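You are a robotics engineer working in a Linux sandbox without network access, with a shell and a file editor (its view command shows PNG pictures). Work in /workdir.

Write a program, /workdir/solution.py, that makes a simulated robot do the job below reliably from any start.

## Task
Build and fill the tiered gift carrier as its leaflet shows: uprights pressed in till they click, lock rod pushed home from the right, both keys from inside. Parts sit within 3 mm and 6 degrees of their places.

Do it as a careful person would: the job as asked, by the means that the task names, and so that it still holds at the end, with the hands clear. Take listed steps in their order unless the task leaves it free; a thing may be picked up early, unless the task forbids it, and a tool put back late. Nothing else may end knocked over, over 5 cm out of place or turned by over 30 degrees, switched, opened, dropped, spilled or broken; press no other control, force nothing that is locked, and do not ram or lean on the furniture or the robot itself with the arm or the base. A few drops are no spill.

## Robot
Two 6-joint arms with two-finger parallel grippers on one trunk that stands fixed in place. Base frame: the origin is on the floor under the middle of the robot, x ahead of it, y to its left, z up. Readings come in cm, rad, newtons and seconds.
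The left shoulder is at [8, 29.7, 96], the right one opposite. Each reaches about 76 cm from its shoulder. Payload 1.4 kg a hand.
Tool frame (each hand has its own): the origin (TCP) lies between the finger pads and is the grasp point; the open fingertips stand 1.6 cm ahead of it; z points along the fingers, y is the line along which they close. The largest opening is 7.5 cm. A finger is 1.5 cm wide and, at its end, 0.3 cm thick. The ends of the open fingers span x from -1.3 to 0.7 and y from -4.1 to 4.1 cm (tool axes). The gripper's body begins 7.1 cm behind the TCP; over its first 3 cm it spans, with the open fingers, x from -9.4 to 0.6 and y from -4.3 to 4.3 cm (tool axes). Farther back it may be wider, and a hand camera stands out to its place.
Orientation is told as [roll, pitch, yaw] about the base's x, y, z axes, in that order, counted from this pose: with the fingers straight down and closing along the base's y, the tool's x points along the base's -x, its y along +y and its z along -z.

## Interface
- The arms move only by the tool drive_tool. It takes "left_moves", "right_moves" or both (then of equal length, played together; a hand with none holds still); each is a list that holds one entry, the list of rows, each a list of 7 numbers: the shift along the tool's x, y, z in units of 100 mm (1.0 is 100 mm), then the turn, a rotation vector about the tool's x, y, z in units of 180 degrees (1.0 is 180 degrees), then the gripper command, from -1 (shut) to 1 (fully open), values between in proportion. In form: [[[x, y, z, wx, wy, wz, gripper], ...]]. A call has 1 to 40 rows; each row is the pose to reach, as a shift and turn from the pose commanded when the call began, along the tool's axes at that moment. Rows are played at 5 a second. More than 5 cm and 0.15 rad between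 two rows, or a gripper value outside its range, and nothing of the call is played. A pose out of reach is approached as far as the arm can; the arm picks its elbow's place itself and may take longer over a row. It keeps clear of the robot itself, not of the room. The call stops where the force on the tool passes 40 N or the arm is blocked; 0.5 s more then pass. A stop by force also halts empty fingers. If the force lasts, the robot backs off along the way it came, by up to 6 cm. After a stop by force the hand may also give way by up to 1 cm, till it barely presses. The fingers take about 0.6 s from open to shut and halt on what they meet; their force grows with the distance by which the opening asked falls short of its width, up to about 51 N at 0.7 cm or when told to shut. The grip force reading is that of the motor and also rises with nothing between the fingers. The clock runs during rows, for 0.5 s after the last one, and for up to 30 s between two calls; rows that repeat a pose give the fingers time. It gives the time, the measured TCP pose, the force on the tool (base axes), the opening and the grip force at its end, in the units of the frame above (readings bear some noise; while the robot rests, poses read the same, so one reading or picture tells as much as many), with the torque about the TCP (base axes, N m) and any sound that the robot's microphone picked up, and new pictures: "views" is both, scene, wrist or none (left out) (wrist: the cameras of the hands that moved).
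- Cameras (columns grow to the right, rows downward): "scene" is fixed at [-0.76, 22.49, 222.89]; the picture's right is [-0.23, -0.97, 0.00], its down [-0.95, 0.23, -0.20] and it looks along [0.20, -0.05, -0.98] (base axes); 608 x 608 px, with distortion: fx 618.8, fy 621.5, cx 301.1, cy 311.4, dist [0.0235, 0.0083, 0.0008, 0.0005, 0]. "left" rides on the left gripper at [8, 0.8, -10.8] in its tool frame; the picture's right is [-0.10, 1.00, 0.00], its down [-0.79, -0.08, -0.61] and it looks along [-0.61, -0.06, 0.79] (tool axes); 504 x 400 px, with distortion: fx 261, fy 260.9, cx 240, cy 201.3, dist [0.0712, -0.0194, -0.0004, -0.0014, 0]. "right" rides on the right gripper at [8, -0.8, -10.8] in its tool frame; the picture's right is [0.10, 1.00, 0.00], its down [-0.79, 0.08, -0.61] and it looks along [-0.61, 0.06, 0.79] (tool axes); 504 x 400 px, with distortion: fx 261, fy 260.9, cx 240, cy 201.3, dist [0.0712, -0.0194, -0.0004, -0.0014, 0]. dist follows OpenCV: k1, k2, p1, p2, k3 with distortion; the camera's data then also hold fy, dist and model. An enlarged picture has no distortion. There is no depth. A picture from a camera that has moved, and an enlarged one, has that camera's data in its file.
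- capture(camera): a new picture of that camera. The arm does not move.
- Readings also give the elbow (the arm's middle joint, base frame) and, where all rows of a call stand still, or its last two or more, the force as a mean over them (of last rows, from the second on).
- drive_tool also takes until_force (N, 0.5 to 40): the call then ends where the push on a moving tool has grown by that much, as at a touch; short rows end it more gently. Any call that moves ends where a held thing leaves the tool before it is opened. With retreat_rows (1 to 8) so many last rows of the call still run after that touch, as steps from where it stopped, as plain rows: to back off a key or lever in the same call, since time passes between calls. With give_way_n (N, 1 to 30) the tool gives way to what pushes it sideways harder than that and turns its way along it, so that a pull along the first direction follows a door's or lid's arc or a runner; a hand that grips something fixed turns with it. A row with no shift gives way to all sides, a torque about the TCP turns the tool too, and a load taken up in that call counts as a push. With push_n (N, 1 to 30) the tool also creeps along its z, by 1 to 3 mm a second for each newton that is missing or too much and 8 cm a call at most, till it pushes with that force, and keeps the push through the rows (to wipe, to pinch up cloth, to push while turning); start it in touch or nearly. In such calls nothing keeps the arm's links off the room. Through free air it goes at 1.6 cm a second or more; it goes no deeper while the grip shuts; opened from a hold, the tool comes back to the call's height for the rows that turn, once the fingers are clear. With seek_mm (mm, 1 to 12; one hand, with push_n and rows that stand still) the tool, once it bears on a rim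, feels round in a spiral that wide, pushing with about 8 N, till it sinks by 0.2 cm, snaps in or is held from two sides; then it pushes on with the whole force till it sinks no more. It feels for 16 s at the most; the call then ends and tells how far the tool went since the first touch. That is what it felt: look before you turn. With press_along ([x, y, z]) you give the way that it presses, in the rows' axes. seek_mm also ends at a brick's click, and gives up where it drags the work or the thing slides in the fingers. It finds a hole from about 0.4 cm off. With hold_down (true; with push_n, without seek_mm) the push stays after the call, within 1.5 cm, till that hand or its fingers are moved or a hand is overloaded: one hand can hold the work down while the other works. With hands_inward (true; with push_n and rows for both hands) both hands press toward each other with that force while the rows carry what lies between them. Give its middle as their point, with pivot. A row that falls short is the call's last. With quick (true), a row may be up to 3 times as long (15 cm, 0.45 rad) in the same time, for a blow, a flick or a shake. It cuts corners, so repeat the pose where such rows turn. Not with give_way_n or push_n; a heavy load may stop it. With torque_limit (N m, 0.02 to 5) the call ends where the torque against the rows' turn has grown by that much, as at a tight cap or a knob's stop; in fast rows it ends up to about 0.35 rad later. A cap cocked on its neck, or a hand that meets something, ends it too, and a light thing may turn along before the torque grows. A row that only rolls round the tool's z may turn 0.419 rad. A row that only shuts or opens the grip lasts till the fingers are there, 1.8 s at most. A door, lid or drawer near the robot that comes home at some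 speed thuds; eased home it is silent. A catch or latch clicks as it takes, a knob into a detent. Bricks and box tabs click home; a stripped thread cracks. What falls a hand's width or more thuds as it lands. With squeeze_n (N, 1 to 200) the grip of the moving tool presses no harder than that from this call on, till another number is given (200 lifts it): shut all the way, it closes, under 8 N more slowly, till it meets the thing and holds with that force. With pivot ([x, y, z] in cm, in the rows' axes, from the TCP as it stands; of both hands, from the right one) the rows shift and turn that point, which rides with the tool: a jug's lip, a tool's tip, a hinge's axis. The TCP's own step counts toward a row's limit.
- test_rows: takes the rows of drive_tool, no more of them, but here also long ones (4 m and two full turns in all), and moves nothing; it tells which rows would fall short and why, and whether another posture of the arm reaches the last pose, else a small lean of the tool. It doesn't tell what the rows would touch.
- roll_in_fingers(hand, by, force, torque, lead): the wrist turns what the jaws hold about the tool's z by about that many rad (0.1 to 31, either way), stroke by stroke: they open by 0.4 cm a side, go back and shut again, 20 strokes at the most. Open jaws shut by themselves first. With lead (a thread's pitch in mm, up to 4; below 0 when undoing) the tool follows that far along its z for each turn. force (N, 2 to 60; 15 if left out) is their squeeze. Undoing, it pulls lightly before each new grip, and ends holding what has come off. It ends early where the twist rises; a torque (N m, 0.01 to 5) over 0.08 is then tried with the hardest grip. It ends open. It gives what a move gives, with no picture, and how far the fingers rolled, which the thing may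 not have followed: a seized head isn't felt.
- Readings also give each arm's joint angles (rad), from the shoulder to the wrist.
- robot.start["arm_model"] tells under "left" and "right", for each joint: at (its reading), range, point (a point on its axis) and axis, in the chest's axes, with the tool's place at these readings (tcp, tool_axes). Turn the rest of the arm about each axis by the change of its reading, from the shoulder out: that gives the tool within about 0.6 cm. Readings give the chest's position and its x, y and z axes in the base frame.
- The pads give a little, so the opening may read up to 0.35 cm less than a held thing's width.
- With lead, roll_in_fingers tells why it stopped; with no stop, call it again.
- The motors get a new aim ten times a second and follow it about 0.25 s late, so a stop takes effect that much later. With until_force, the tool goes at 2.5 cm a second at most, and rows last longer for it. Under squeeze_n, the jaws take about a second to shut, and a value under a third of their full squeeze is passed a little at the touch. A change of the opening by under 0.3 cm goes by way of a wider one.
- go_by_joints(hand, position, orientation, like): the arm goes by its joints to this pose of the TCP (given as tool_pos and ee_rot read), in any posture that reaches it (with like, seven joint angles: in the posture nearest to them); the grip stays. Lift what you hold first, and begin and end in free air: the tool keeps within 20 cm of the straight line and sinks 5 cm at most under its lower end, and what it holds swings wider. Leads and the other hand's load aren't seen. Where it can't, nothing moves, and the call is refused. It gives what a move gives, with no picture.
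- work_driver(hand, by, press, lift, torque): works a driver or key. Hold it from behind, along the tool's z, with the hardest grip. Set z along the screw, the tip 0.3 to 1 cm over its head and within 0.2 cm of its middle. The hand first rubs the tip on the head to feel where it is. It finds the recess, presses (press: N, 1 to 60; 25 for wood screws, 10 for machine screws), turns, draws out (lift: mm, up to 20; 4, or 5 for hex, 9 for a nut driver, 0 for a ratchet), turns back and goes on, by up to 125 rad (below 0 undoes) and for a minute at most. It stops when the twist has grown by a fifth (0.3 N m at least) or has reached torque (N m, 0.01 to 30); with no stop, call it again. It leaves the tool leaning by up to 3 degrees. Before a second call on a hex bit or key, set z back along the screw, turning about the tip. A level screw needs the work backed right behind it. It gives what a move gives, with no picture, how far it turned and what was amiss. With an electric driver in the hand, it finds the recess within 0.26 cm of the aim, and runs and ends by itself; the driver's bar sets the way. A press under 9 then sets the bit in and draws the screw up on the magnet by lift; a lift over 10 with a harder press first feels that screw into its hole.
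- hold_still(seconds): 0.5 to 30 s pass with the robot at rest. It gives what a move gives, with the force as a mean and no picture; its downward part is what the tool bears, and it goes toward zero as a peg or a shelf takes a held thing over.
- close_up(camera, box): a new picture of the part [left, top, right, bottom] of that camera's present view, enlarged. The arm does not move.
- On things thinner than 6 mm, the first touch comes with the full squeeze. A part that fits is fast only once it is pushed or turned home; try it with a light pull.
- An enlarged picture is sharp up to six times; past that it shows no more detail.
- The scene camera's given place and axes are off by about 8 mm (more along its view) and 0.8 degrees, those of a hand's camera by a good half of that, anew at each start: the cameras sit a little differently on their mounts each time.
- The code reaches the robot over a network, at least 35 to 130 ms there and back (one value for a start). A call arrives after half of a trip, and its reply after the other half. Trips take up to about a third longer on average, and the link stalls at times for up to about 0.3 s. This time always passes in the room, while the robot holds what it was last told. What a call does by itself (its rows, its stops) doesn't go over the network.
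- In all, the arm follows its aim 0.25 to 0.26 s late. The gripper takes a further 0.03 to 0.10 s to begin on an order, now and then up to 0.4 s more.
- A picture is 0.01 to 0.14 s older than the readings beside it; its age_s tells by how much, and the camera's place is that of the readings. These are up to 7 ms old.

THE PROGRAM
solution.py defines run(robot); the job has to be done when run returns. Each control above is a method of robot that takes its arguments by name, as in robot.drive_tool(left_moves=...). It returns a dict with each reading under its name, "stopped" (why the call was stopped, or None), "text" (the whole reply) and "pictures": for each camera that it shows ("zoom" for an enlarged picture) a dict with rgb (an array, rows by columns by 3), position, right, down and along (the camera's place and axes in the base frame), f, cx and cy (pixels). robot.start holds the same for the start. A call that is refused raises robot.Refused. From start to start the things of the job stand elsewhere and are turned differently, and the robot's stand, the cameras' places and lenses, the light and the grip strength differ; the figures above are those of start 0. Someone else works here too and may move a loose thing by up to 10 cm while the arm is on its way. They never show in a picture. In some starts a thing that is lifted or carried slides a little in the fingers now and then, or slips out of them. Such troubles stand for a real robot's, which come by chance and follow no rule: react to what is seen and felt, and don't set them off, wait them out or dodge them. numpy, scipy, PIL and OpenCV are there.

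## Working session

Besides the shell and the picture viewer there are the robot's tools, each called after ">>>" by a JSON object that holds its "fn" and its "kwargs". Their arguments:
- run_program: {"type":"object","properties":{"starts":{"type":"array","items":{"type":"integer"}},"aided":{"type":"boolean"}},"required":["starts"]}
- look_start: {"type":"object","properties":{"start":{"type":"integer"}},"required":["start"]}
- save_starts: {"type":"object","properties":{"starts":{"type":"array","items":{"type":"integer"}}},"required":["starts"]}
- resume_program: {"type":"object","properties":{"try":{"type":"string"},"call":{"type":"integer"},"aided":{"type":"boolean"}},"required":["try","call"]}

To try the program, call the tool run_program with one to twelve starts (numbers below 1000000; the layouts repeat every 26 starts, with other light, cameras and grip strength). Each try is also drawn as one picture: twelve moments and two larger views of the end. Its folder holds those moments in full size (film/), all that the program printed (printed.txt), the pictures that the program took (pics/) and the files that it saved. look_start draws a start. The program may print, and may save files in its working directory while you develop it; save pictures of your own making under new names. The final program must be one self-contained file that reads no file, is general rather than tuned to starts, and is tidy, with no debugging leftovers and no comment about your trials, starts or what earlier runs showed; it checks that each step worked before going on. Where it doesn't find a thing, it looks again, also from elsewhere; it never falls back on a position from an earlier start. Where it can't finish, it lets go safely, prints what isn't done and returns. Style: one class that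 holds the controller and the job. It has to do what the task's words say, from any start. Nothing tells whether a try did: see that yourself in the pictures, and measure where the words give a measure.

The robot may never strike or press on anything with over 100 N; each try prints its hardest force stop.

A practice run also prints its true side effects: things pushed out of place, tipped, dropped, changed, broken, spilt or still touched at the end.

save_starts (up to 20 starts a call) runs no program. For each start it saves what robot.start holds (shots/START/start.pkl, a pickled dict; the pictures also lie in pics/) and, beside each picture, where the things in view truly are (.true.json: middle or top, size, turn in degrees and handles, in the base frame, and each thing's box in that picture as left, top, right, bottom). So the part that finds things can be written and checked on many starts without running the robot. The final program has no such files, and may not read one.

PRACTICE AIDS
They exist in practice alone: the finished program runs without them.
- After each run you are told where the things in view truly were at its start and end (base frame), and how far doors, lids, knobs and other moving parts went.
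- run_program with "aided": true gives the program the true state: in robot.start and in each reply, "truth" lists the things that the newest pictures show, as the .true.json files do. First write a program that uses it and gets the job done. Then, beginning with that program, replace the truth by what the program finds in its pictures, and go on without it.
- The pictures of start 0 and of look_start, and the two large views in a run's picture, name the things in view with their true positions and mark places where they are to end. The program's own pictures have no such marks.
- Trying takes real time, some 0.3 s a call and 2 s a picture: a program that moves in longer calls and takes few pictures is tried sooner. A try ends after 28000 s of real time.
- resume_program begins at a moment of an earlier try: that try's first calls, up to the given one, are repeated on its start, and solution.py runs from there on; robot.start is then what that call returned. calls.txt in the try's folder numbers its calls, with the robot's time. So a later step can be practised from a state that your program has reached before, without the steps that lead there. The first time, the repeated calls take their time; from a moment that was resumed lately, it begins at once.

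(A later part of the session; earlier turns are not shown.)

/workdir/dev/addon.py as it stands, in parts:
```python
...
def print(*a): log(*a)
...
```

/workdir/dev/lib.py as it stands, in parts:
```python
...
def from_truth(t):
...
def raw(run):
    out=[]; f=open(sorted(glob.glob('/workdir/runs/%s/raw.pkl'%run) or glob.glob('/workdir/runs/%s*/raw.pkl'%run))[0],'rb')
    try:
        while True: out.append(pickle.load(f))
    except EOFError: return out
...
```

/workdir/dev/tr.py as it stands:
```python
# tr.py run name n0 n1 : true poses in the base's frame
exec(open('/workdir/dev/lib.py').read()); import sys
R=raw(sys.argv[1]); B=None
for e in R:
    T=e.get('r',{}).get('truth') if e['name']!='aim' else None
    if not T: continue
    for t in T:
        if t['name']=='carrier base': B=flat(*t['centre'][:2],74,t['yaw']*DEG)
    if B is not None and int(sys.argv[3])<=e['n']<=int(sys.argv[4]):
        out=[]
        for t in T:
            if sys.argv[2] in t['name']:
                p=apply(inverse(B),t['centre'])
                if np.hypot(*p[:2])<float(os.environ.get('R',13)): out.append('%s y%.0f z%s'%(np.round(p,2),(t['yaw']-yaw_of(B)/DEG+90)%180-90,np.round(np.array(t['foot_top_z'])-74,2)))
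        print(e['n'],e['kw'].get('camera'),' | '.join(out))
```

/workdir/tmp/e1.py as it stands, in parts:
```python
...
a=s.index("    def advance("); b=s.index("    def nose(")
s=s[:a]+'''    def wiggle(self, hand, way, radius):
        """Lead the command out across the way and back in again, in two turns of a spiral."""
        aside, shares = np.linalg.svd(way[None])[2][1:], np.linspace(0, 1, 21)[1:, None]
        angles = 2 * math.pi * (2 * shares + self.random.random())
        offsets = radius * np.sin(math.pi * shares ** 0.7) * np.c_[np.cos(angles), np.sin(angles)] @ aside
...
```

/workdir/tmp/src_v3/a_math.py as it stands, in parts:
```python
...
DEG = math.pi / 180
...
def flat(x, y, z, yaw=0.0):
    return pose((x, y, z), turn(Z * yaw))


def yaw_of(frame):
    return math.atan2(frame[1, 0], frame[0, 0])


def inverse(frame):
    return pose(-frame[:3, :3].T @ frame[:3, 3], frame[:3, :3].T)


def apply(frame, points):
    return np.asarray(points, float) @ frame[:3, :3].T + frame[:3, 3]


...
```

```bash
cd /workdir && ./l2 028_start2 596 660 | cut -c1-200
```

```text
596 mv r 4 lead [-.50 -.28 -.71] F [-1.4 -1.7 1.3] nose[1.68 .10 -.04][-.07 -.18 -.16]
597 mv r 3 lead [-.57 -.21 -.73] F [-2.8 -2.2 2.8] nose[.06 -.02 -.04][-.05 -.16 .29]
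597 <advance True
597 >watch right 
598 see scene f3043 1.6s base.86/100(0.1) upr.90/152(0.1) upr.00/3(0.1) rou.97/28(0.2) slo.73/63(0.1) lid.97/397(0.1) rod.65/103(1.8) bar.96/169(0.0)
598 see scene f3043 1.6s base.86/100(0.1) upr.90/152(0.1) upr.00/3(0.1) rou.97/28(0.2) slo.73/63(0.1) lid.97/397(0.1) rod.66/98(3.4) bar.96/169(0.0)
599 see right f752 0.9s upr.89/47(1.0) slo.86/44(1.2) fin.74/17(1.2) lid.71/247(1.2) rod.66/54(0.2)
599 see right f752 0.9s upr.89/47(1.1) slo.88/44(1.3) fin.78/17(1.2) lid.70/247(1.2) rod.58/54(0.1)
599 ERR rod [.26 .11 .16] sd [.07 .03 .09] world [-.95 1.58 .26]
599 >line_up right lock rod [11.68 .00 11.90] 
600 mv r 1 lead [-.67 -.27 -.72] F [-0.8 -0.9 1.8] 
601 mv r 1 lead [-.77 -.31 -.72] F [ 0.1 -1.2 1.5] 
602 mv r 1 lead [-.82 -.38 -.74] F [ 0.1 -0.9 1.2] 
602 >watch right 
603 see scene f3043 0.2s base.81/98(0.0) upr.88/152(0.0) rou.97/27(0.1) slo.76/61(0.0) lid.97/391(0.0) rod.63/99(0.3) bar.96/169(0.0)
603 see scene f3043 0.7s base.81/98(0.0) upr.88/152(0.0) rou.97/27(0.1) slo.76/61(0.0) lid.97/391(0.0) rod.63/99(0.4) bar.96/169(0.0)
604 see right f747 0.6s upr.90/48(0.4) slo.78/41(0.4) lid.74/246(0.4) rod.68/54(0.1)
604 see right f747 0.4s upr.88/48(0.4) slo.78/41(0.4) lid.73/246(0.4) rod.72/54(0.8)
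604 ERR rod [.29 .12 .07] sd [.05 .02 .06] world [-.95 1.55 .17]
604 off [-.07 .06 -.03][.60 -.12 -.16] 
604 >advance right [36.29 3.68 87.30] 
605 mv r 1 lead [-.80 -.29 -.72] F [-0.9 -0.3 0.8] nose[.99 .05 -.08][-.17 -.19 -.19]
606 mv r 1 lead [-.68 -.11 -.68] F [-0.1 -1.7 0.9] nose[.58 -.06 -.07][-.16 -.06 -.10]
607 mv r 1 lead [-.67 -.17 -.64] F [-0.2 -0.9 0.6] nose[-.05 -.12 -.07][-.10 -.06 .29]
607 <advance True
607 >watch right 
608 see scene f3043 1.4s base.81/84(0.0) upr.89/151(0.0) rou.97/24(0.2) slo.74/54(0.0) lid.97/365(0.1) rod.72/91(0.4) bar.96/146(0.0)
609 see right f752 0.7s upr.86/45(0.2) slo.74/30(0.2) lid.76/247(0.1) rod.68/54(1.0)
609 see right f752 0.3s upr.86/45(0.2) slo.74/30(0.2) lid.76/248(0.1) rod.63/52(2.0)
609 ERR rod [.28 .07 -.02] sd [.08 .03 .10] world [-1.00 1.56 .07]
609 >line_up right lock rod [10.38 .00 11.90] 
610 mv r 1 lead [-.65 -.24 -.60] F [-0.3 0.2 0.6] 
611 mv r 1 lead [-.64 -.34 -.55] F [0.4 0.4 1.5] 
611 >watch right 
612 see scene f3043 0.7s base.81/84(0.0) upr.86/150(0.0) rou.97/24(0.1) slo.73/54(0.0) lid.97/364(0.0) rod.66/91(0.2) bar.95/146(0.0)
612 see scene f3043 0.5s base.81/84(0.0) upr.86/150(0.0) rou.97/24(0.1) slo.73/54(0.0) lid.97/364(0.0) rod.68/91(0.2) bar.95/146(0.0)
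613 see right f752 0.4s upr.94/46(0.2) slo.77/30(0.2) lid.73/249(0.2) rod.72/54(0.3)
613 see right f752 0.4s upr.92/46(0.2) slo.78/30(0.2) lid.73/249(0.2) rod.70/52(1.2)
613 ERR rod [.25 .10 -.11] sd [.06 .02 .07] world [-.97 1.59 -.02]
613 off [-.10 -.05 -.06][.16 -.27 -.08] 
613 >advance right [36.37 4.75 87.30] 
614 mv r 1 lead [-.50 -.03 -.47] F [-1. -1.8 0.1] nose[.97 -.04 -.27][-.17 -.52 -.15]
615 mv r 1 lead [-.39 .17 -.41] F [-1.7 -1.1 1.5] nose[.82 -.06 -.19][-.39 -.32 -.10]
616 mv r 1 lead [-.31 .17 -.32] F [-1.1 -1.4 0.3] nose[.48 -.10 -.05][-.15 .12 .06]
617 mv r 1 lead [-.31 .18 -.24] F [-1.2 -1.8 1.2] nose[.02 -.03 -.08][-.16 .01 .06]
617 <advance True
617 >watch right 
618 see scene f3043 0.7s base.86/72(0.0) upr.88/150(0.0) rou.97/21(0.1) slo.76/49(0.0) lid.98/345(0.0) rod.62/82(0.2) bar.94/131(0.0)
618 see scene f3043 0.5s base.86/72(0.0) upr.88/150(0.0) rou.97/21(0.1) slo.76/49(0.0) lid.98/345(0.0) rod.63/82(0.3) bar.94/131(0.0)
619 see right f752 0.5s upr.74/39(0.3) slo.80/20(0.2) lid.75/243(0.2) rod.63/54(0.1)
619 see right f752 0.3s upr.76/44(0.3) slo.80/20(0.2) lid.75/243(0.2) rod.68/46(6.1)
619 ERR rod [.20 .06 -.05] sd [.08 .03 .11] world [-1.01 1.64 .04]
619 >let_go right base [36.80 6.48 85.99]
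620 mv r 1 lead [-.23 .04 -.16] F [ 0.5 -0.2 -0.2] 
620 >withdraw right
621 mv r 4 lead [-.00 .02 .49] F [ 0.5 0.6 -0.9] 
621 >push_home lock rod
621 >travel right [36.40 .80 88.82] 
622 mv r 1 lead [-.00 -.00 .48] F [ 0.8 0.1 -0.8] 
623 mv r 8 lead [-.07 -.08 -.18] F [-0.4 -0.3 -0.1] 
624 see right f573 1.5s upr.95/91(1.7) rou.98/28(2.0) slo.86/94(2.1) lid.80/244(1.9) rod.72/41(2.0) bar.92/99(2.3)
624 see right f573 0.7s upr.95/91(1.7) rou.98/28(2.0) slo.88/94(2.1) lid.80/244(1.9) rod.68/36(2.2) bar.92/99(2.3)
625 see scene f1993 0.7s base.89/304(0.0) upr.86/114(0.0) upr.88/127(0.1) rou.86/81(0.1) slo.54/148(0.0) lid.89/523(0.1) rod.42/123(0.0) bar.97/338(0.0)
625 misfit [-.01 .03 .05]0.8
626 mv r 2 lead [.16 .06 -.06] F [-0.9 -0.3 -0.5] 
627 mv r 1 lead [-.02 .00 -.12] F [ 0.5 -0.5 -0.2] 
628 mv r 1 lead [-.16 -.06 -.18] F [ 0.8 1.1 -0.1] 
629 mv r 1 lead [.02 .04 -.13] F [-0.4 -0.4 0.2] 
630 mv r 1 lead [.06 .02 -.14] F [-0.6 -1.3 -0.1] 
631 mv r 1 lead [-.00 .33 -.18] F [-1.4 -0.8 1.7] 
632 mv r 1 lead [-.12 .67 -.17] F [-0.4 -1.3 1.5] 
633 mv r 1 lead [-.15 .99 -.06] F [ 0.1 -3.5 3.2] 
634 mv r 3 lead [.10 -.07 .36] F [0.8 0.3 0.4] 
635 see right f496 0.6s upr.93/70(0.4) rou.98/34(0.4) slo.87/95(0.5) fin.93/13(0.4) lid.96/50(0.3) rod.68/12(0.6) bar.93/86(0.5)
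635 see right f496 0.5s upr.93/70(0.4) rou.98/34(0.4) slo.87/95(0.5) fin.93/13(0.4) lid.96/50(0.4) rod.68/12(0.7) bar.93/86(0.5)
636 see scene f1987 1.1s base.89/296(0.4) upr.86/114(0.9) upr.84/114(0.1) rou.93/81(0.5) slo.54/135(0.3) lid.90/524(0.4) rod.61/105(0.5) bar.97/319(0.0)
636 misfit [-.01 .00 .00]0.1
636 >withdraw right
637 mv r 4 lead [-.14 -.15 .21] F [ 0.5 1.2 -0.4] 
637 >confirm lock rod
638 see right f630 0.7s upr.95/92(0.4) rou.99/38(0.5) slo.87/95(0.4) lid.83/247(0.5) rod.55/44(0.4) bar.91/88(0.5)
638 see right f630 0.5s upr.95/92(0.4) rou.70/38(0.4) slo.90/95(0.4) lid.75/248(0.4) rod.75/44(5.0) bar.91/87(0.5)
638 RETHOUGHT rod
639 see scene f1987 1.4s base.88/326(0.0) upr.85/114(0.0) upr.85/134(0.0) rou.91/99(0.0) slo.58/148(0.1) lid.90/523(0.0) rod.63/147(0.7) bar.97/348(0.0)
639 see scene f1987 1.4s base.88/326(0.0) upr.85/113(0.0) upr.86/135(0.0) rou.92/99(0.0) slo.58/148(0.1) lid.89/523(0.0) rod.67/144(1.8) bar.97/348(0.0)
639 misfit [.40 .00 -.05]0.5
639 SETBACK it does not sit in its place
639 SETBACK it does not sit in its place
639 >recover
639 >overview
639 >travel right [4.00 -55.00 100.00]
642 mv r 51 lead [-.19 -.01 .14] F [0.6 0.2 0.2] 
643 see scene f1066 0.3s base.68/276(0.0) upr.83/64(0.0) upr.78/78(0.0) rou.91/74(0.0) slo.89/115(0.1) lid.91/424(0.0) rod.71/79(0.1) bar.93/189(0.0) key.96/28(0.0)
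644 see scene f1066 0.3s base.69/276(0.0) upr.83/64(0.0) upr.77/78(0.0) rou.89/75(0.0) slo.89/115(0.1) lid.91/424(0.0) rod.71/78(0.1) bar.93/189(0.0) key.96/28(0.0)
647 see scene f1313 0.1s base.38/1(0.0) key.97/35(0.1) key.97/36(0.1)
647 see scene f1084 0.3s base.72/281(0.0) upr.76/65(0.0) upr.76/79(0.0) rou.90/77(0.0) slo.88/117(0.1) lid.90/431(0.0) rod.72/80(0.2) bar.93/192(0.0) key.97/29(0.0) key.9
647 see scene f1181 0.3s base.72/255(0.0) upr.78/71(0.0) upr.74/86(0.0) rou.93/85(0.0) slo.85/128(0.0) lid.93/470(0.0) rod.62/87(0.0) bar.93/209(0.0)
647 >search_table
647 plan ('right', 'cost .48', '', 'w', 1.45, 'z', '[.19 .74 -.65]')
647 >take rod
647 >travel right [35.45 .24 90.15] 
648 mv r 1 lead [-.13 .01 .13] F [ 1. 0.3 -0.4] 
651 mv r 54 lead [-.22 .04 -.26] F [-0.3 -0.3 0.1] 
652 see right f266 0.9s base.83/96(1.5) upr.95/120(1.2) rou.95/70(1.4) slo.90/70(1.4) lid.79/167(1.3) rod.62/26(2.6) bar.89/86(1.8)
653 see right f589 0.7s base.77/32(0.3) upr.92/99(0.2) rou.98/52(0.3) slo.72/73(0.3) lid.70/256(0.2) rod.64/49(1.5) bar.83/125(0.3)
653 see right f589 0.6s base.77/32(0.4) upr.92/99(0.2) rou.98/52(0.3) slo.70/73(0.3) lid.68/256(0.3) rod.69/48(2.8) bar.84/126(0.4)
654 mv r 4 lead [.07 .13 .01] F [-0.3 -0.5 -0.4] 
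655 see right f526 0.7s base.99/19(0.5) upr.89/96(0.4) rou.94/44(0.5) slo.89/93(0.5) lid.88/188(0.5) rod.70/36(0.5) bar.94/78(0.8)
655 see right f526 1.0s base.99/19(0.5) upr.90/95(0.5) rou.96/44(0.5) slo.87/93(0.5) lid.89/187(0.5) rod.73/36(2.9) bar.94/78(0.8)
656 mv r 3 lead [.16 .12 .08] F [-1.8 -1.7 1.2] 
657 mv r 1 lead [.10 .17 .02] F [-1.1 -0.2 -0.2] squeeze_n 
658 mv r 4 lead [.92 .84 2.37] F [ 1.3 1.1 -7.3] 
659 see right f455 0.8s base.25/16(1.7) upr.36/100(1.4) rou.38/44(1.7) slo.61/93(1.7) lid.61/190(1.6) rod.63/34(5.5) bar.82/69(1.9)
659 see right f455 0.8s base.20/16(1.7) upr.35/100(1.4) rou.35/44(1.7) slo.61/93(1.7) lid.61/190(1.6) rod.58/34(6.2) bar.82/69(1.9)
659 see right f455 0.4s base.99/13(8.0) upr.85/78(9.4) rou.98/43(8.3) slo.81/92(8.7) lid.81/214(9.2) rod.72/34(0.9) bar.59/86(9.5)
659 RETHOUGHT arm
659 >insert rod lock rod
659 >line_up right lock rod [10.38 .00 11.90] 
660 mv r 2 lead [.76 1.11 2.16] F [ 2.2 1. -2.2] 
```

```bash
cd /workdir && python3 dev/tr.py 028_start2 rod 620 640; python3 dev/tr.py 028_start9 rod 620 760 | tail -4; python3 - <<'E'
import cv2,numpy as np
ims=[cv2.imread('/workdir/runs/028_start2/v%04d.jpg'%n) for n in (624,638,639)]
print([i.shape for i in ims])
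h=520
cv2.imwrite('/workdir/tmp/a.jpg',np.hstack([cv2.resize(i,(int(i.shape[1]*h/i.shape[0]),h)) for i in ims]))
E
```

```text
620 None [ 0.6   0.07 11.8 ] y0 z[10.9 12.7]
621 None [ 0.69  0.09 11.8 ] y0 z[10.9 12.7]
622 None [ 0.69  0.09 11.8 ] y0 z[10.9 12.7]
623 None [ 0.69  0.09 11.8 ] y0 z[10.9 12.7]
624 right [ 0.69  0.09 11.8 ] y0 z[10.9 12.7]
625 scene [ 0.69  0.09 11.8 ] y0 z[10.9 12.7]
626 None [ 0.69  0.09 11.8 ] y0 z[10.9 12.7]
627 None [ 0.69  0.09 11.8 ] y0 z[10.9 12.7]
628 None [ 0.69  0.09 11.8 ] y0 z[10.9 12.7]
629 None [ 0.69  0.09 11.8 ] y0 z[10.9 12.7]
630 None [ 0.6   0.07 11.8 ] y0 z[10.9 12.7]
631 None [ 0.61 -0.03 11.8 ] y1 z[10.9 12.8]
632 None [ 0.61 -0.03 11.8 ] y0 z[10.9 12.8]
633 None [ 0.6   0.07 11.8 ] y0 z[10.9 12.8]
634 None [ 0.6   0.07 11.8 ] y0 z[10.9 12.7]
635 right [ 0.6   0.07 11.8 ] y0 z[10.9 12.7]
636 scene [ 0.6   0.07 11.8 ] y0 z[10.9 12.7]
637 None [ 0.6   0.07 11.8 ] y0 z[10.9 12.7]
638 right [ 0.6   0.07 11.8 ] y0 z[10.9 12.7]
639 scene [ 0.6   0.07 11.8 ] y0 z[10.9 12.7]
640 None [ 0.6   0.07 11.8 ] y0 z[10.9 12.7]
757 None [ 0.7  -0.09 11.8 ] y0 z[10.8 12.9]
758 left [ 0.7  -0.09 11.8 ] y0 z[10.8 12.9]
759 scene [ 0.7  -0.09 11.8 ] y0 z[10.8 12.9]
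760 None [ 0.7  -0.09 11.8 ] y0 z[10.8 12.9]
[(396, 504, 3), (396, 504, 3), (608, 608, 3)]
```

View /workdir/tmp/a.jpg

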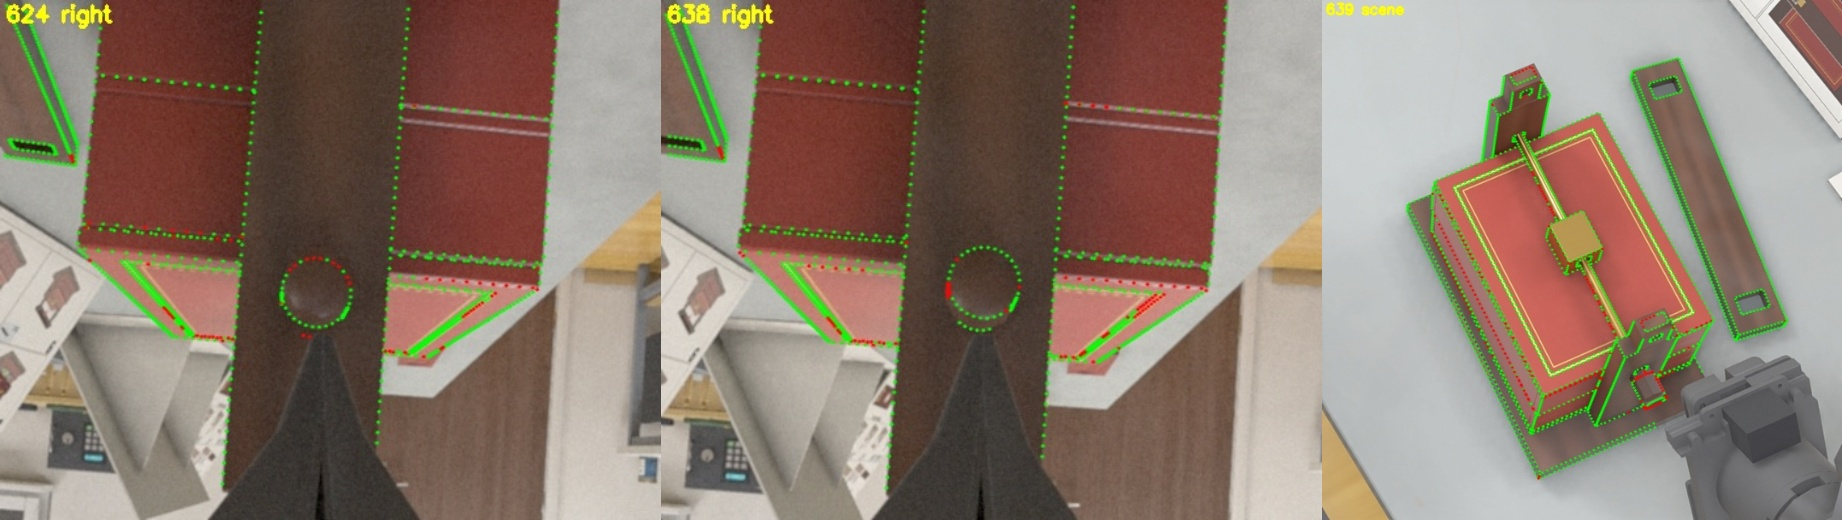

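```bash
cd /workdir && cat dev/tr.py; ls shots | tr '\n' ' '; ls runs | tr '\n' ' '; ls runs/028_start27; cat runs/028_start27/printed.txt | head -30
```

```text
# tr.py run name n0 n1 : true poses in the base's frame
exec(open('/workdir/dev/lib.py').read()); import sys
R=raw(sys.argv[1]); B=None
for e in R:
    T=e.get('r',{}).get('truth') if e['name']!='aim' else None
    if not T: continue
    for t in T:
        if t['name']=='carrier base': B=flat(*t['centre'][:2],74,t['yaw']*DEG)
    if B is not None and int(sys.argv[3])<=e['n']<=int(sys.argv[4]):
        out=[]
        for t in T:
            if sys.argv[2] in t['name']:
                p=apply(inverse(B),t['centre'])
                if np.hypot(*p[:2])<float(os.environ.get('R',13)): out.append('%s y%.0f z%s'%(np.round(p,2),(t['yaw']-yaw_of(B)/DEG+90)%180-90,np.round(np.array(t['foot_top_z'])-74,2)))
        print(e['n'],e['kw'].get('camera'),' | '.join(out))
0 1 10 11 12 2 3 4 5 6 7 8 9 002_start1 003_start6 004_start4 005_start4 006_start4 007_start0 007_start1 007_start10 007_start11 007_start12 007_start2 007_start3 007_start5 007_start6 007_start7 007_start8 007_start9 008_start4 009_start4 010_start1 011_start1 012_start1 013_start1 014_start1 015_start1 016_start1 017_start1 018_start1 019_start1 020_start1 021_start1 023_start3 024_start3 025_start0 025_start11 025_start6 025_start8 026_start0 027_start10 027_start12 027_start2 027_start27 027_start29 027_start34 027_start4 027_start5 027_start7 027_start9 028_start2 028_start27 028_start29 028_start33 028_start36 028_start38 028_start5 028_start9 calls.txt
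ck_0024_survey.pkl
ck_0060_s1.pkl
ck_0090_s2.pkl
ck_0143_s3.pkl
ck_0180_s4.pkl
ck_0218_s5.pkl
ck_0252_s6.pkl
ck_0293_s7.pkl
ck_0348_s8.pkl
ck_0385_s9.pkl
ck_0425_s10.pkl
ck_0475_s11.pkl
ck_0538_s12.pkl
ck_0631_s13.pkl
ck_0664_s14.pkl
ck_0721_s15.pkl
ck_0780_s16.pkl
film
film.png
log.txt
pics
printed.txt
raw.pkl
solution.py
v0001.jpg
v0002.jpg
v0008.jpg
v0009.jpg
v0010.jpg
v0013.jpg
v0015.jpg
v0021.jpg
v0023.jpg
v0032.jpg
v0033.jpg
v0035.jpg
v0040.jpg
v0043.jpg
v0044.jpg
v0045.jpg
v0048.jpg
v0049.jpg
v0058.jpg
v0059.jpg
v0064.jpg
v0065.jpg
v0067.jpg
v0071.jpg
v0074.jpg
v0075.jpg
v0076.jpg
v0078.jpg
v0079.jpg
v0088.jpg
v0089.jpg
v0096.jpg
v0097.jpg
v0099.jpg
v0107.jpg
v0110.jpg
v0112.jpg
v0113.jpg
v0117.jpg
v0118.jpg
v0123.jpg
v0124.jpg
v0133.jpg
v0134.jpg
v0137.jpg
v0138.jpg
v0141.jpg
v0142.jpg
v0151.jpg
v0152.jpg
v0154.jpg
v0160.jpg
v0163.jpg
v0164.jpg
v0165.jpg
v0170.jpg
v0171.jpg
v0174.jpg
v0175.jpg
v0178.jpg
v0179.jpg
v0190.jpg
v0191.jpg
v0193.jpg
v0197.jpg
v0200.jpg
v0202.jpg
v0203.jpg
v0206.jpg
v0207.jpg
v0212.jpg
v0213.jpg
v0216.jpg
v0217.jpg
v0225.jpg
v0226.jpg
v0228.jpg
v0233.jpg
v0237.jpg
v0238.jpg
v0239.jpg
v0241.jpg
v0242.jpg
v0246.jpg
v0247.jpg
v0250.jpg
v0251.jpg
v0256.jpg
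v0257.jpg
v0260.jpg
v0261.jpg
v0262.jpg
v0263.jpg
v0264.jpg
v0267.jpg
v0268.jpg
v0270.jpg
v0274.jpg
v0277.jpg
v0278.jpg
v0279.jpg
v0282.jpg
v0283.jpg
v0287.jpg
v0288.jpg
v0291.jpg
v0292.jpg
v0302.jpg
v0303.jpg
v0305.jpg
v0313.jpg
v0316.jpg
v0318.jpg
v0319.jpg
v0322.jpg
v0323.jpg
v0327.jpg
v0328.jpg
v0336.jpg
v0337.jpg
v0342.jpg
v0343.jpg
v0346.jpg
v0347.jpg
v0352.jpg
v0353.jpg
v0355.jpg
v0362.jpg
v0365.jpg
v0366.jpg
v0367.jpg
v0370.jpg
v0371.jpg
v0379.jpg
v0380.jpg
v0383.jpg
v0384.jpg
v0389.jpg
v0390.jpg
v0392.jpg
v0399.jpg
v0402.jpg
v0403.jpg
v0404.jpg
v0409.jpg
v0410.jpg
v0419.jpg
v0420.jpg
v0423.jpg
v0424.jpg
v0430.jpg
v0431.jpg
v0433.jpg
v0437.jpg
v0440.jpg
v0441.jpg
v0442.jpg
v0444.jpg
v0445.jpg
v0463.jpg
v0464.jpg
v0469.jpg
v0470.jpg
v0473.jpg
v0474.jpg
v0483.jpg
v0484.jpg
v0486.jpg
v0492.jpg
v0495.jpg
v0497.jpg
v0498.jpg
v0501.jpg
v0502.jpg
v0512.jpg
v0513.jpg
v0527.jpg
v0528.jpg
v0532.jpg
v0533.jpg
v0536.jpg
v0537.jpg
v0546.jpg
v0547.jpg
v0549.jpg
v0554.jpg
v0557.jpg
v0559.jpg
v0560.jpg
v0563.jpg
v0564.jpg
v0568.jpg
v0569.jpg
v0571.jpg
v0572.jpg
v0579.jpg
v0580.jpg
v0584.jpg
v0585.jpg
v0592.jpg
v0593.jpg
v0597.jpg
v0598.jpg
v0601.jpg
v0602.jpg
v0606.jpg
v0607.jpg
v0613.jpg
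v0614.jpg
v0626.jpg
v0627.jpg
v0629.jpg
v0630.jpg
v0636.jpg
v0637.jpg
v0639.jpg
v0645.jpg
v0647.jpg
v0649.jpg
v0650.jpg
v0652.jpg
v0653.jpg
v0658.jpg
v0659.jpg
v0662.jpg
v0663.jpg
v0668.jpg
v0669.jpg
v0671.jpg
v0678.jpg
v0681.jpg
v0683.jpg
v0684.jpg
v0686.jpg
v0687.jpg
v0695.jpg
v0696.jpg
v0701.jpg
v0702.jpg
v0716.jpg
v0717.jpg
v0719.jpg
v0720.jpg
v0725.jpg
v0726.jpg
v0728.jpg
v0732.jpg
v0735.jpg
v0736.jpg
v0737.jpg
v0740.jpg
v0741.jpg
v0752.jpg
v0753.jpg
v0758.jpg
v0759.jpg
v0775.jpg
v0776.jpg
v0778.jpg
v0779.jpg
done 16
```

```bash
cd /workdir && cat > dev/judge.py <<'E'
# judge.py RUNS : last true pose of every part in the base's frame (aided runs)
exec(open('/workdir/dev/lib.py').read()); import sys,glob,os
WANT={'upright':[(8.7,0,10.0),(-8.7,0,10.0)],'round':[(0,0,4.1)],'slotted':[(0,0,8.0)],'lid':[(0,0,11.35)],'rod':[(0.6,0,11.8)],'bar':[(0,0,17.2)],
 'key':[(8.55,0,18.6),(-8.55,0,18.6)],'tin':[(x,y,4.1) for x in(-3.6,3.6) for y in (-2.6,2.6)],'finger':[(x,0,7.8) for x in(-4.6,0,4.6)]}
for pat in sys.argv[1:]:
  for d in sorted(glob.glob('/workdir/runs/%s*'%pat)):
    run=os.path.basename(d); B=None; last={}
    for e in raw(run):
        T=e.get('r',{}).get('truth') if e['name']!='aim' else None
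        for t in T or []:
            if t['name']=='carrier base': B=flat(*t['centre'][:2],74,t['yaw']*DEG)
        if T and B is not None and any(t['name']=='carrier base' for t in T):
            for t in T:
                k=(from_truth(t) or [None])[0]
                if k in WANT:
                    p=apply(inverse(B),t['centre']); w=min(WANT[k],key=lambda w:np.linalg.norm(p-w))
                    if np.linalg.norm(p-w)<2.5: last[k,w]=(p-w,(t['yaw']-yaw_of(B)/DEG+45)%90-45)
    print(run,len(last),' '.join('%s%s y%.0f'%(k,np.round(o,2),y) for (k,w),(o,y) in last.items() if k=='key' or np.linalg.norm(o)>0.22 or k not in('tin','upright') and abs(y)>3))
E
python3 dev/judge.py 025 026 027 028
```

```text
025_start0 15 key[-0.   -0.03 -0.  ] y-2 key[ 0.    0.03 -0.  ] y2
025_start11 15 finger[-0.07  0.03  0.4 ] y1 key[-0.09  0.1  -0.  ] y-1 key[-0.11 -0.08 -0.  ] y2
025_start6 15 finger[ 0.1   0.21 -0.  ] y0 finger[ 0.03  0.28 -0.  ] y0 key[ 0.13 -0.01 -0.  ] y-5 key[-0.02  0.11 -0.  ] y1
025_start8 9 finger[0.1  0.06 0.4 ] y-1
026_start0 11 
027_start10 15 key[ 0.01  0.09 -0.  ] y-1 key[-0.01 -0.09 -0.  ] y2
027_start12 15 finger[0.09 0.43 0.4 ] y-1 key[ 0.09  0.03 -0.  ] y-2 key[-0.   -0.14 -0.  ] y4
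027_start2 13 
027_start27 1 upright[-0.9   0.14  1.7 ] y3
027_start29 15 key[-0.01 -0.04 -0.  ] y-1 key[ 0.01  0.04 -0.  ] y1
027_start34 15 finger[ 0.11 -0.24 -0.  ] y0 key[-0.06  0.1  -0.  ] y0 key[-0.04 -0.   -0.  ] y0
027_start4 16 finger[ 0.1  -0.27 -0.  ] y1 key[ 0.01 -0.09 -0.  ] y-2 key[-0.   -0.01 -0.  ] y2
027_start5 1 
027_start7 15 key[ 0.04  0.05 -0.  ] y-4 key[ 0.06  0.05 -0.  ] y0
027_start9 0 
028_start2 15 finger[ 0.1  -0.23 -0.  ] y0 key[ 0.24  0.08 -0.  ] y3 key[-1.15 -0.22 -0.  ] y9
028_start27 15 finger[-0.17  0.29  0.4 ] y0 key[ 0.03 -0.01 -0.  ] y-3 key[-0.04 -0.09 -0.  ] y0
028_start29 15 key[ 0.02  0.11 -0.  ] y-1 key[-0.03 -0.01 -0.  ] y0
028_start33 14 
028_start36 15 tin[-0.14  0.21 -0.  ] y8 key[ 0.02  0.04 -0.  ] y0 key[-0.01  0.06 -0.  ] y1
028_start38 15 key[ 0.   -0.01 -0.  ] y0 key[-0.    0.01 -0.  ] y1
028_start5 11 
028_start9 15 key[ 0.05 -0.05 -0.  ] y-2 key[ 0.05 -0.05 -0.  ] y0
```

```bash
cd /workdir && python3 dev/tr.py 028_start27 finger 376 480 | awk 'NR%4==1' | cut -c1-170| tail -22; for r in 025_start11 025_start8 027_start12; do python3 dev/tr.py $r finger 0 900 | grep "|.*|" | tail -1; done
```

```text
396 None [-4.52 -0.09  7.8 ] y1 z[6.7 8.9]
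400 None [-4.52 -0.09  7.8 ] y1 z[6.7 8.9]
404 right [-4.52 -0.09  7.8 ] y1 z[6.7 8.9] | [ 4.41 -0.01 13.1 ] y0 z[11.8 14.5]
408 None [-4.52 -0.09  7.8 ] y1 z[6.7 8.9] | [4.62 0.18 9.2 ] y0 z[ 7.8 10.6]
412 None [-4.52 -0.09  7.8 ] y1 z[6.7 8.9] | [4.52 0.18 8.9 ] y0 z[ 7.5 10.3]
416 None [-4.52 -0.09  7.8 ] y1 z[6.7 8.9] | [4.44 0.39 8.6 ] y0 z[ 7.2 10.1]
420 right [-4.61  0.02  7.8 ] y0 z[6.7 8.9] | [4.44 0.39 8.7 ] y0 z[ 7.3 10.1]
424 scene [-4.61  0.02  7.8 ] y0 z[6.7 8.9] | [4.54 0.38 8.2 ] y0 z[6.7 9.7]
428 None [-4.61  0.02  7.8 ] y0 z[6.7 8.9] | [4.54 0.38 8.2 ] y0 z[6.7 9.7]
432 None [-4.61  0.02  7.8 ] y0 z[6.7 8.9] | [4.54 0.38 8.2 ] y0 z[6.7 9.7]
436 None [-4.61  0.02  7.8 ] y0 z[6.7 8.9] | [4.54 0.38 8.2 ] y0 z[6.7 9.7]
440 right [-4.61  0.02  7.8 ] y0 z[6.7 8.9] | [ 0.11  0.09 12.9 ] y0 z[11.8 14. ] | [4.54 0.38 8.2 ] y0 z[6.7 9.7]
444 scene [-4.61  0.02  7.8 ] y0 z[6.7 8.9] | [-0.01 -0.1   9.3 ] y1 z[ 8.1 10.6] | [4.54 0.38 8.2 ] y0 z[6.7 9.7]
448 None [-4.61  0.02  7.8 ] y0 z[6.7 8.9] | [-0.19  0.11  8.6 ] y1 z[7.5 9.7] | [4.54 0.38 8.2 ] y0 z[6.7 9.7]
452 None [-4.61  0.02  7.8 ] y0 z[6.7 8.9] | [-0.29  0.22  8.6 ] y0 z[7.5 9.7] | [4.44 0.39 8.2 ] y0 z[6.7 9.7]
456 None [-4.61  0.02  7.8 ] y0 z[6.7 8.9] | [-0.29  0.22  8.6 ] y1 z[7.4 9.8] | [4.44 0.39 8.2 ] y0 z[6.7 9.7]
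460 None [-4.61  0.02  7.8 ] y0 z[6.7 8.9] | [-0.29  0.22  8.6 ] y0 z[7.5 9.7] | [4.44 0.39 8.2 ] y0 z[6.7 9.7]
464 right [-4.61  0.02  7.8 ] y0 z[6.7 8.9] | [-0.19  0.11  9.  ] y1 z[ 7.8 10.1] | [4.44 0.39 8.2 ] y0 z[6.7 9.7]
468 None [-4.61  0.02  7.8 ] y0 z[6.7 8.9] | [-0.09  0.11  7.9 ] y0 z[6.7 9.1] | [4.44 0.39 8.2 ] y0 z[6.7 9.7]
472 None [-4.61  0.02  7.8 ] y0 z[6.7 8.9] | [-0.09  0.11  7.8 ] y0 z[6.7 8.9] | [4.44 0.39 8.2 ] y0 z[6.7 9.7]
476 None [-4.61  0.02  7.8 ] y0 z[6.7 8.9] | [-0.09  0.11  7.8 ] y0 z[6.7 8.9] | [4.44 0.39 8.2 ] y0 z[6.7 9.7]
480 None [-4.61  0.02  7.8 ] y0 z[6.7 8.9] | [-0.09  0.11  7.8 ] y0 z[6.7 8.9] | [4.44 0.39 8.2 ] y0 z[6.7 9.7]
747 None [-4.62  0.08  7.8 ] y0 z[6.7 8.9] | [0.  0.  7.8] y0 z[6.7 8.9] | [4.53 0.03 8.2 ] y1 z[6.7 9.7]
754 None [4.69 0.43 8.2 ] y-1 z[6.7 9.7] | [-0.   0.   7.8] y0 z[6.7 8.9] | [-4.44 -0.06  7.8 ] y0 z[6.7 8.9]
```

```bash
cd /workdir && ./l2 028_start27 425 476 | grep -v "^[0-9]* see scene" | cut -c1-190
```

```text
425 >do middle tea finger
425 plan ('right', 'cost .49', '', 'w', 2.97, 'z', '[.27 .16 -.95]')
425 >take finger
425 >travel right [43.36 -61.26 81.69] 
426 mv r 1 lead [.08 .11 .37] F [ 0. -0.5 -0.3] 
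429 mv r 48 lead [-.14 -.03 -.26] F [ 1.6 -2.2 0.3] 
430 see right f266 2.3s base.97/72(2.9) upr.86/43(2.4) rou.87/23(2.9) slo.91/22(3.0) fin.97/86(1.0) lid.91/32(4.5) rod.90/18(1.0) bar.97/67(2.9) key.90/50(0.9)
431 see right f422 0.1s fin.99/127(0.2) rod.79/15(0.1)
432 mv r 4 lead [.01 .14 -.42] F [ 1.5 -1.2 0.1] 
433 see right f385 0.2s fin.97/125(0.8) rod.93/22(0.7)
434 mv r 3 lead [-.03 .16 -.34] F [-1. 0.7 0.4] 
435 mv r 1 lead [.01 .11 -.17] F [ 0.5 -0.7 2. ] squeeze_n 
436 mv r 4 lead [.30 -.24 .78] F [-0.1 0.1 0.2] 
437 see right f349 0.3s base.98/26(0.7) rou.16/1(0.7) fin.97/124(0.6) rod.94/26(0.4) bar.98/22(0.6)
437 >insert finger middle tea finger
437 >travel right [44.44 -10.83 88.45]
439 mv r 33 lead [-.02 .11 -.17] F [2.2 1.1 0.7] 
440 see right f349 0.8s base.00/5(1.6) upr.86/102(1.5) upr.89/160(1.6) rou.95/39(1.6) slo.89/458(1.5) fin.83/106(1.6) fin.81/103(2.2) fin.79/125(0.7) lid.92/106(2.8)
440 see right f349 0.9s base.00/5(1.6) upr.86/102(1.5) upr.89/160(1.6) rou.95/39(1.6) slo.89/453(1.5) fin.83/106(1.6) fin.81/103(2.2) fin.83/123(0.7) lid.93/106(2.8)
440 >line_up right middle tea finger [.00 .00 11.70] 
440 >watch right 
442 see right f266 0.3s base1.00/5(0.2) upr.60/163(0.2) upr.66/161(0.0) rou.91/37(0.1) slo.79/443(0.1) fin.94/84(0.1) fin.61/82(0.1) fin.74/103(0.0) lid.81/187(0.0) rod.9
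442 see right f266 0.8s base1.00/5(0.2) upr.60/163(0.2) upr.66/161(0.0) rou.91/37(0.1) slo.79/443(0.1) fin.94/84(0.1) fin.60/82(0.1) fin.89/102(1.6) lid.82/187(0.0) rod.9
442 RETHOUGHT finger
442 ERR finger [.05 .21 -.12] sd [.02 .08 .07] world [-.39 .27 -.15]
442 off [-.15 -.18 -.02][-1.64 .32 -.78] 
442 >line_up right middle tea finger [.00 .00 8.00] 
443 mv r 2 lead [.04 .22 -.08] F [ 0.7 -0.4 0.6] 
443 >watch right 
445 see right f266 1.6s base.87/114(1.5) upr.81/127(1.5) upr.78/152(1.3) rou.95/98(1.5) slo.91/421(1.5) fin.98/73(1.4) fin.62/80(1.5) fin.93/87(1.2) lid.91/169(1.7) rod.9
445 ERR finger [.08 -.01 -.02] sd [.02 .02 .03] world [-.61 .22 -.06]
445 off [-.08 .17 .17][.41 .42 .19] 
445 >advance right [44.52 -10.81 83.48] 
446 mv r 1 lead [-.03 .17 -.11] F [1.4 0.2 0.2] nose[-.05 .09 1.14][.15 .18 .05]
447 mv r 1 lead [-.06 .01 -.40] F [0.7 0.4 4.3] nose[-.16 .05 .75][.26 .18 .16]
448 mv r 1 lead [-.16 -.09 -1.10] F [-1.5 0.4 7.1] nose[-.11 .12 .70][.37 .18 .17]
449 mv r 1 lead [-.27 -.11 -1.16] F [-3. -0.9 4.1] nose[-.01 .12 .64][.26 .07 .02]
450 mv r 20 lead [-.26 -.19 -1.18] F [-0.9 -0.2 5.7] nose[-.11 .11 .66][.08 .45 -.04]
451 mv r 1 lead [-.33 -.30 -1.21] F [-1.8 -0.1 4.8] nose[-.11 .08 .64][.14 .45 -.04]
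452 mv r 20 lead [-.36 -.29 -1.21] F [-2.6 -0.5 5. ] nose[-.09 .12 .64][.37 .24 -.10]
453 mv r 1 lead [-.51 -.33 -1.22] F [-0.5 -0.3 6. ] nose[-.03 .16 .63][.37 .35 -.07]
454 mv r 20 lead [-.50 -.36 -1.18] F [-2.2 -0.3 4.1] nose[-.05 .16 .59][.37 .07 -.15]
455 mv r 1 lead [-.65 -.40 -1.25] F [-0.4 -1.3 5. ] nose[-.03 .16 .62][.37 .07 -.15]
456 mv r 20 lead [-.57 -.46 -1.24] F [-2.3 -1.1 2.3] nose[-.10 .10 .61][.65 .19 .41]
457 mv r 1 lead [-.74 -.51 -1.26] F [-1.4 0.1 2.3] nose[-.04 .15 .65][.08 -.03 -.01]
458 mv r 20 lead [-.76 -.48 -1.17] F [-0.5 -0.5 2.8] nose[-.00 .16 .56][-.03 -.04 -.41]
459 mv r 1 lead [-.90 -.53 -1.22] F [-0.9 -0.6 3.9] nose[-.04 .15 .56][-.03 -.03 -.18]
460 mv r 1 lead [-.82 -.61 -.57] F [-1.1 -1. 1.5] nose[-.11 .08 .61][-.03 -.15 -.16]
460 <advance False
461 mv r 3 lead [.04 .20 .40] F [-0.8 -1.7 -1. ] 
461 >line_up right middle tea finger [.00 .00 8.00] 
462 mv r 1 lead [-.06 .17 .60] F [ 0.8 0.1 -1.1] 
462 >watch right 
464 see right f266 0.8s base.88/100(0.6) upr.80/113(0.5) upr.85/149(1.0) rou.94/94(0.6) slo.89/429(0.7) fin.92/71(0.8) fin.64/81(0.6) fin.79/85(0.6) lid.93/164(1.1) rod.9
464 see right f266 0.8s base.89/100(0.6) upr.78/113(0.5) upr.85/149(1.0) rou.94/94(0.6) slo.89/429(0.7) fin.92/71(0.8) fin.64/81(0.6) fin.91/86(1.6) lid.93/164(1.2) rod.9
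464 RETHOUGHT finger
464 ERR finger [.07 .03 -.05] sd [.02 .08 .06] world [-.57 .21 -.08]
464 off [.11 -.10 -.16][-.66 -.17 .57] 
464 >advance right [44.51 -10.84 83.38] 
465 mv r 1 lead [.04 .20 .43] F [-2.8 0.5 -1.3] nose[.02 -.08 .95][.27 .18 .27]
466 mv r 1 lead [.02 .19 .16] F [-1.6 -1.7 -0.2] nose[-.02 .03 .69][.15 .06 -.16]
467 mv r 1 lead [-.05 .07 -.05] F [1. 0.8 0.7] nose[-.12 .09 .21][.27 .06 -.10]
468 mv r 1 lead [-.08 .08 -.01] F [-2.2 -1.7 -0.4] nose[.01 .02 -.04][-.08 .18 -.02]
468 <advance True
468 >watch right 
470 see right f266 0.3s base.90/144(1.0) upr.93/85(0.9) upr.83/122(1.0) rou.95/112(1.0) slo.88/420(1.0) fin.99/67(1.0) fin.65/74(1.0) fin.95/77(0.7) lid.91/140(1.2) rod.8
470 ERR finger [.06 .01 -.05] sd [.02 .03 .03] world [-.60 .24 -.08]
470 >let_go right base [44.75 -10.77 80.68]
471 mv r 1 lead [-.09 .08 -.04] F [-0.1 -0.4 -0.3] 
471 >withdraw right
472 mv r 5 lead [.14 .10 .53] F [1.1 0.8 0. ] 
472 >confirm middle tea finger
473 see right f399 0.8s base.89/63(1.0) upr.98/34(0.9) upr.87/72(1.1) rou.97/86(1.0) slo.93/449(1.0) fin.93/103(1.0) fin.79/111(1.0) fin.96/109(0.9) lid.90/57(1.5)
474 misfit [.02 -.04 -.04]0.3
474 DONE middle tea finger [.02 -.04 -.04]0.3
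475 >do lid
475 plan ('left', 'cost .67', '', 'w', 2.78, 'z', '[.80 .12 -.59]')
475 >take lid
475 >travel right [4.00 -55.00 100.00]
```

```bash
cd /workdir && ./l2 028_start27 400 425 | sed -E 's/(base|upr|rou|lid|rod|bar|key|tin)[0-9.]+\/[0-9]+\([0-9.]+\) ?//g' | cut -c1-150; python3 - <<'E'
import cv2,numpy as np
ims=[cv2.imread('/workdir/runs/028_start27/v%04d.jpg'%n) for n in (410,420,423,424)]
h=480
ims=[cv2.resize(i,(int(i.shape[1]*h/i.shape[0]),h)) for i in ims]
cv2.imwrite('/workdir/tmp/a.jpg',np.hstack(ims))
E
```

```text
401 mv r 40 lead [.14 .14 -.03] F [-1.3 0.1 0. ] 
402 see right f412 0.3s slo.92/304(1.1) fin.95/55(1.4) fin.97/52(0.9) 
402 >line_up right right tea finger [4.60 .00 11.88] 
402 >watch right 
403 see scene f2245 1.0s slo.91/333(0.4) fin.91/116(0.4) fin.81/31(0.2) 
404 see right f266 0.2s slo.96/353(0.1) fin1.00/45(0.1) fin.96/52(0.3) 
404 ERR finger [.09 -.20 -.01] sd [.03 .05 .14] world [-.80 .14 -.06]
404 off [-.01 .28 .11][.36 .02 -.22] 
404 >line_up right right tea finger [4.60 .00 8.18] 
405 mv r 2 lead [-.00 -.09 .05] F [0.6 0.9 0.6] 
406 mv r 1 lead [.14 -.16 .45] F [ 0.6 0.4 -0.9] 
407 mv r 1 lead [.13 .04 .47] F [ 0.2 0.4 -0.8] 
408 mv r 1 lead [.23 .04 .60] F [-0.1 0.4 -0.7] 
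408 >watch right 
409 see scene f2315 0.2s slo.93/349(0.1) fin.94/116(0.0) fin.80/32(0.6) 
410 see right f266 0.6s slo.72/93(4.3) 
410 ERR finger [-.01 -.18 -.45] sd [.03 .04 .14] world [-.79 .24 -.46]
410 off [-.05 .05 -.54][.08 -.08 .54] 
410 >advance right [42.74 -15.36 83.37] 
411 mv r 1 lead [.19 .09 .27] F [-0.2 -0.9 0.3] nose[.04 .05 .78][.40 -.13 .12]
412 mv r 1 lead [.18 .07 .20] F [-0.7 -0.5 -0.2] nose[.00 .02 .51][.18 -.17 -.11]
413 mv r 1 lead [.04 .21 -.04] F [-0.6 0. 0.8] nose[.16 .14 .25][.14 .08 -.61]
414 mv r 1 lead [-.07 .16 -.25] F [0.2 0.4 1. ] nose[-.05 .16 .25][.88 .10 -.16]
415 mv r 1 lead [-.19 .11 -.43] F [-0.3 -0.6 1.3] nose[-.04 .16 .20][.75 .23 -.16]
416 mv r 1 lead [-.35 .10 -.62] F [-0.2 0. 1.1] nose[.01 .18 .22][.59 .14 -.25]
417 mv r 20 lead [-.56 -.02 -.63] F [-0.9 -1.2 1.8] nose[-.12 .39 .23][.58 .15 .15]
418 mv r 1 lead [-.37 .03 -.07] F [ 1. 0.2 -0.9] nose[-.07 .18 .36][.09 -.10 .10]
418 <advance True
418 >watch right 
419 see scene f2324 1.4s slo.96/349(0.6) fin.73/116(0.4) fin.81/32(0.2) 
420 see right f266 0.5s slo.93/91(2.7) 
420 ERR finger [.01 -.20 -.18] sd [.03 .05 .17] world [-.82 .26 -.21]
420 >let_go right base [45.05 -15.42 80.69]
421 mv r 1 lead [-.30 .09 .01] F [ 0.1 0. -0.4] 
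421 >withdraw right
422 mv r 5 lead [-.01 .02 .29] F [-0.4 0. -1.6] 
422 >confirm right tea finger
423 see right f486 1.1s slo.82/298(0.6) fin.87/53(0.6) fin.83/34(0.3) 
424 see scene f2903 0.6s slo.97/318(0.1) fin.86/110(0.1) fin.93/48(1.5) 
424 misfit [-.04 -.14 -.02]1.3
424 DONE right tea finger [-.04 -.14 -.02]1.3
425 >do middle tea finger
425 plan ('right', 'cost .49', '', 'w', 2.97, 'z', '[.27 .16 -.95]')
425 >take finger
425 >travel right [43.36 -61.26 81.69] 
```

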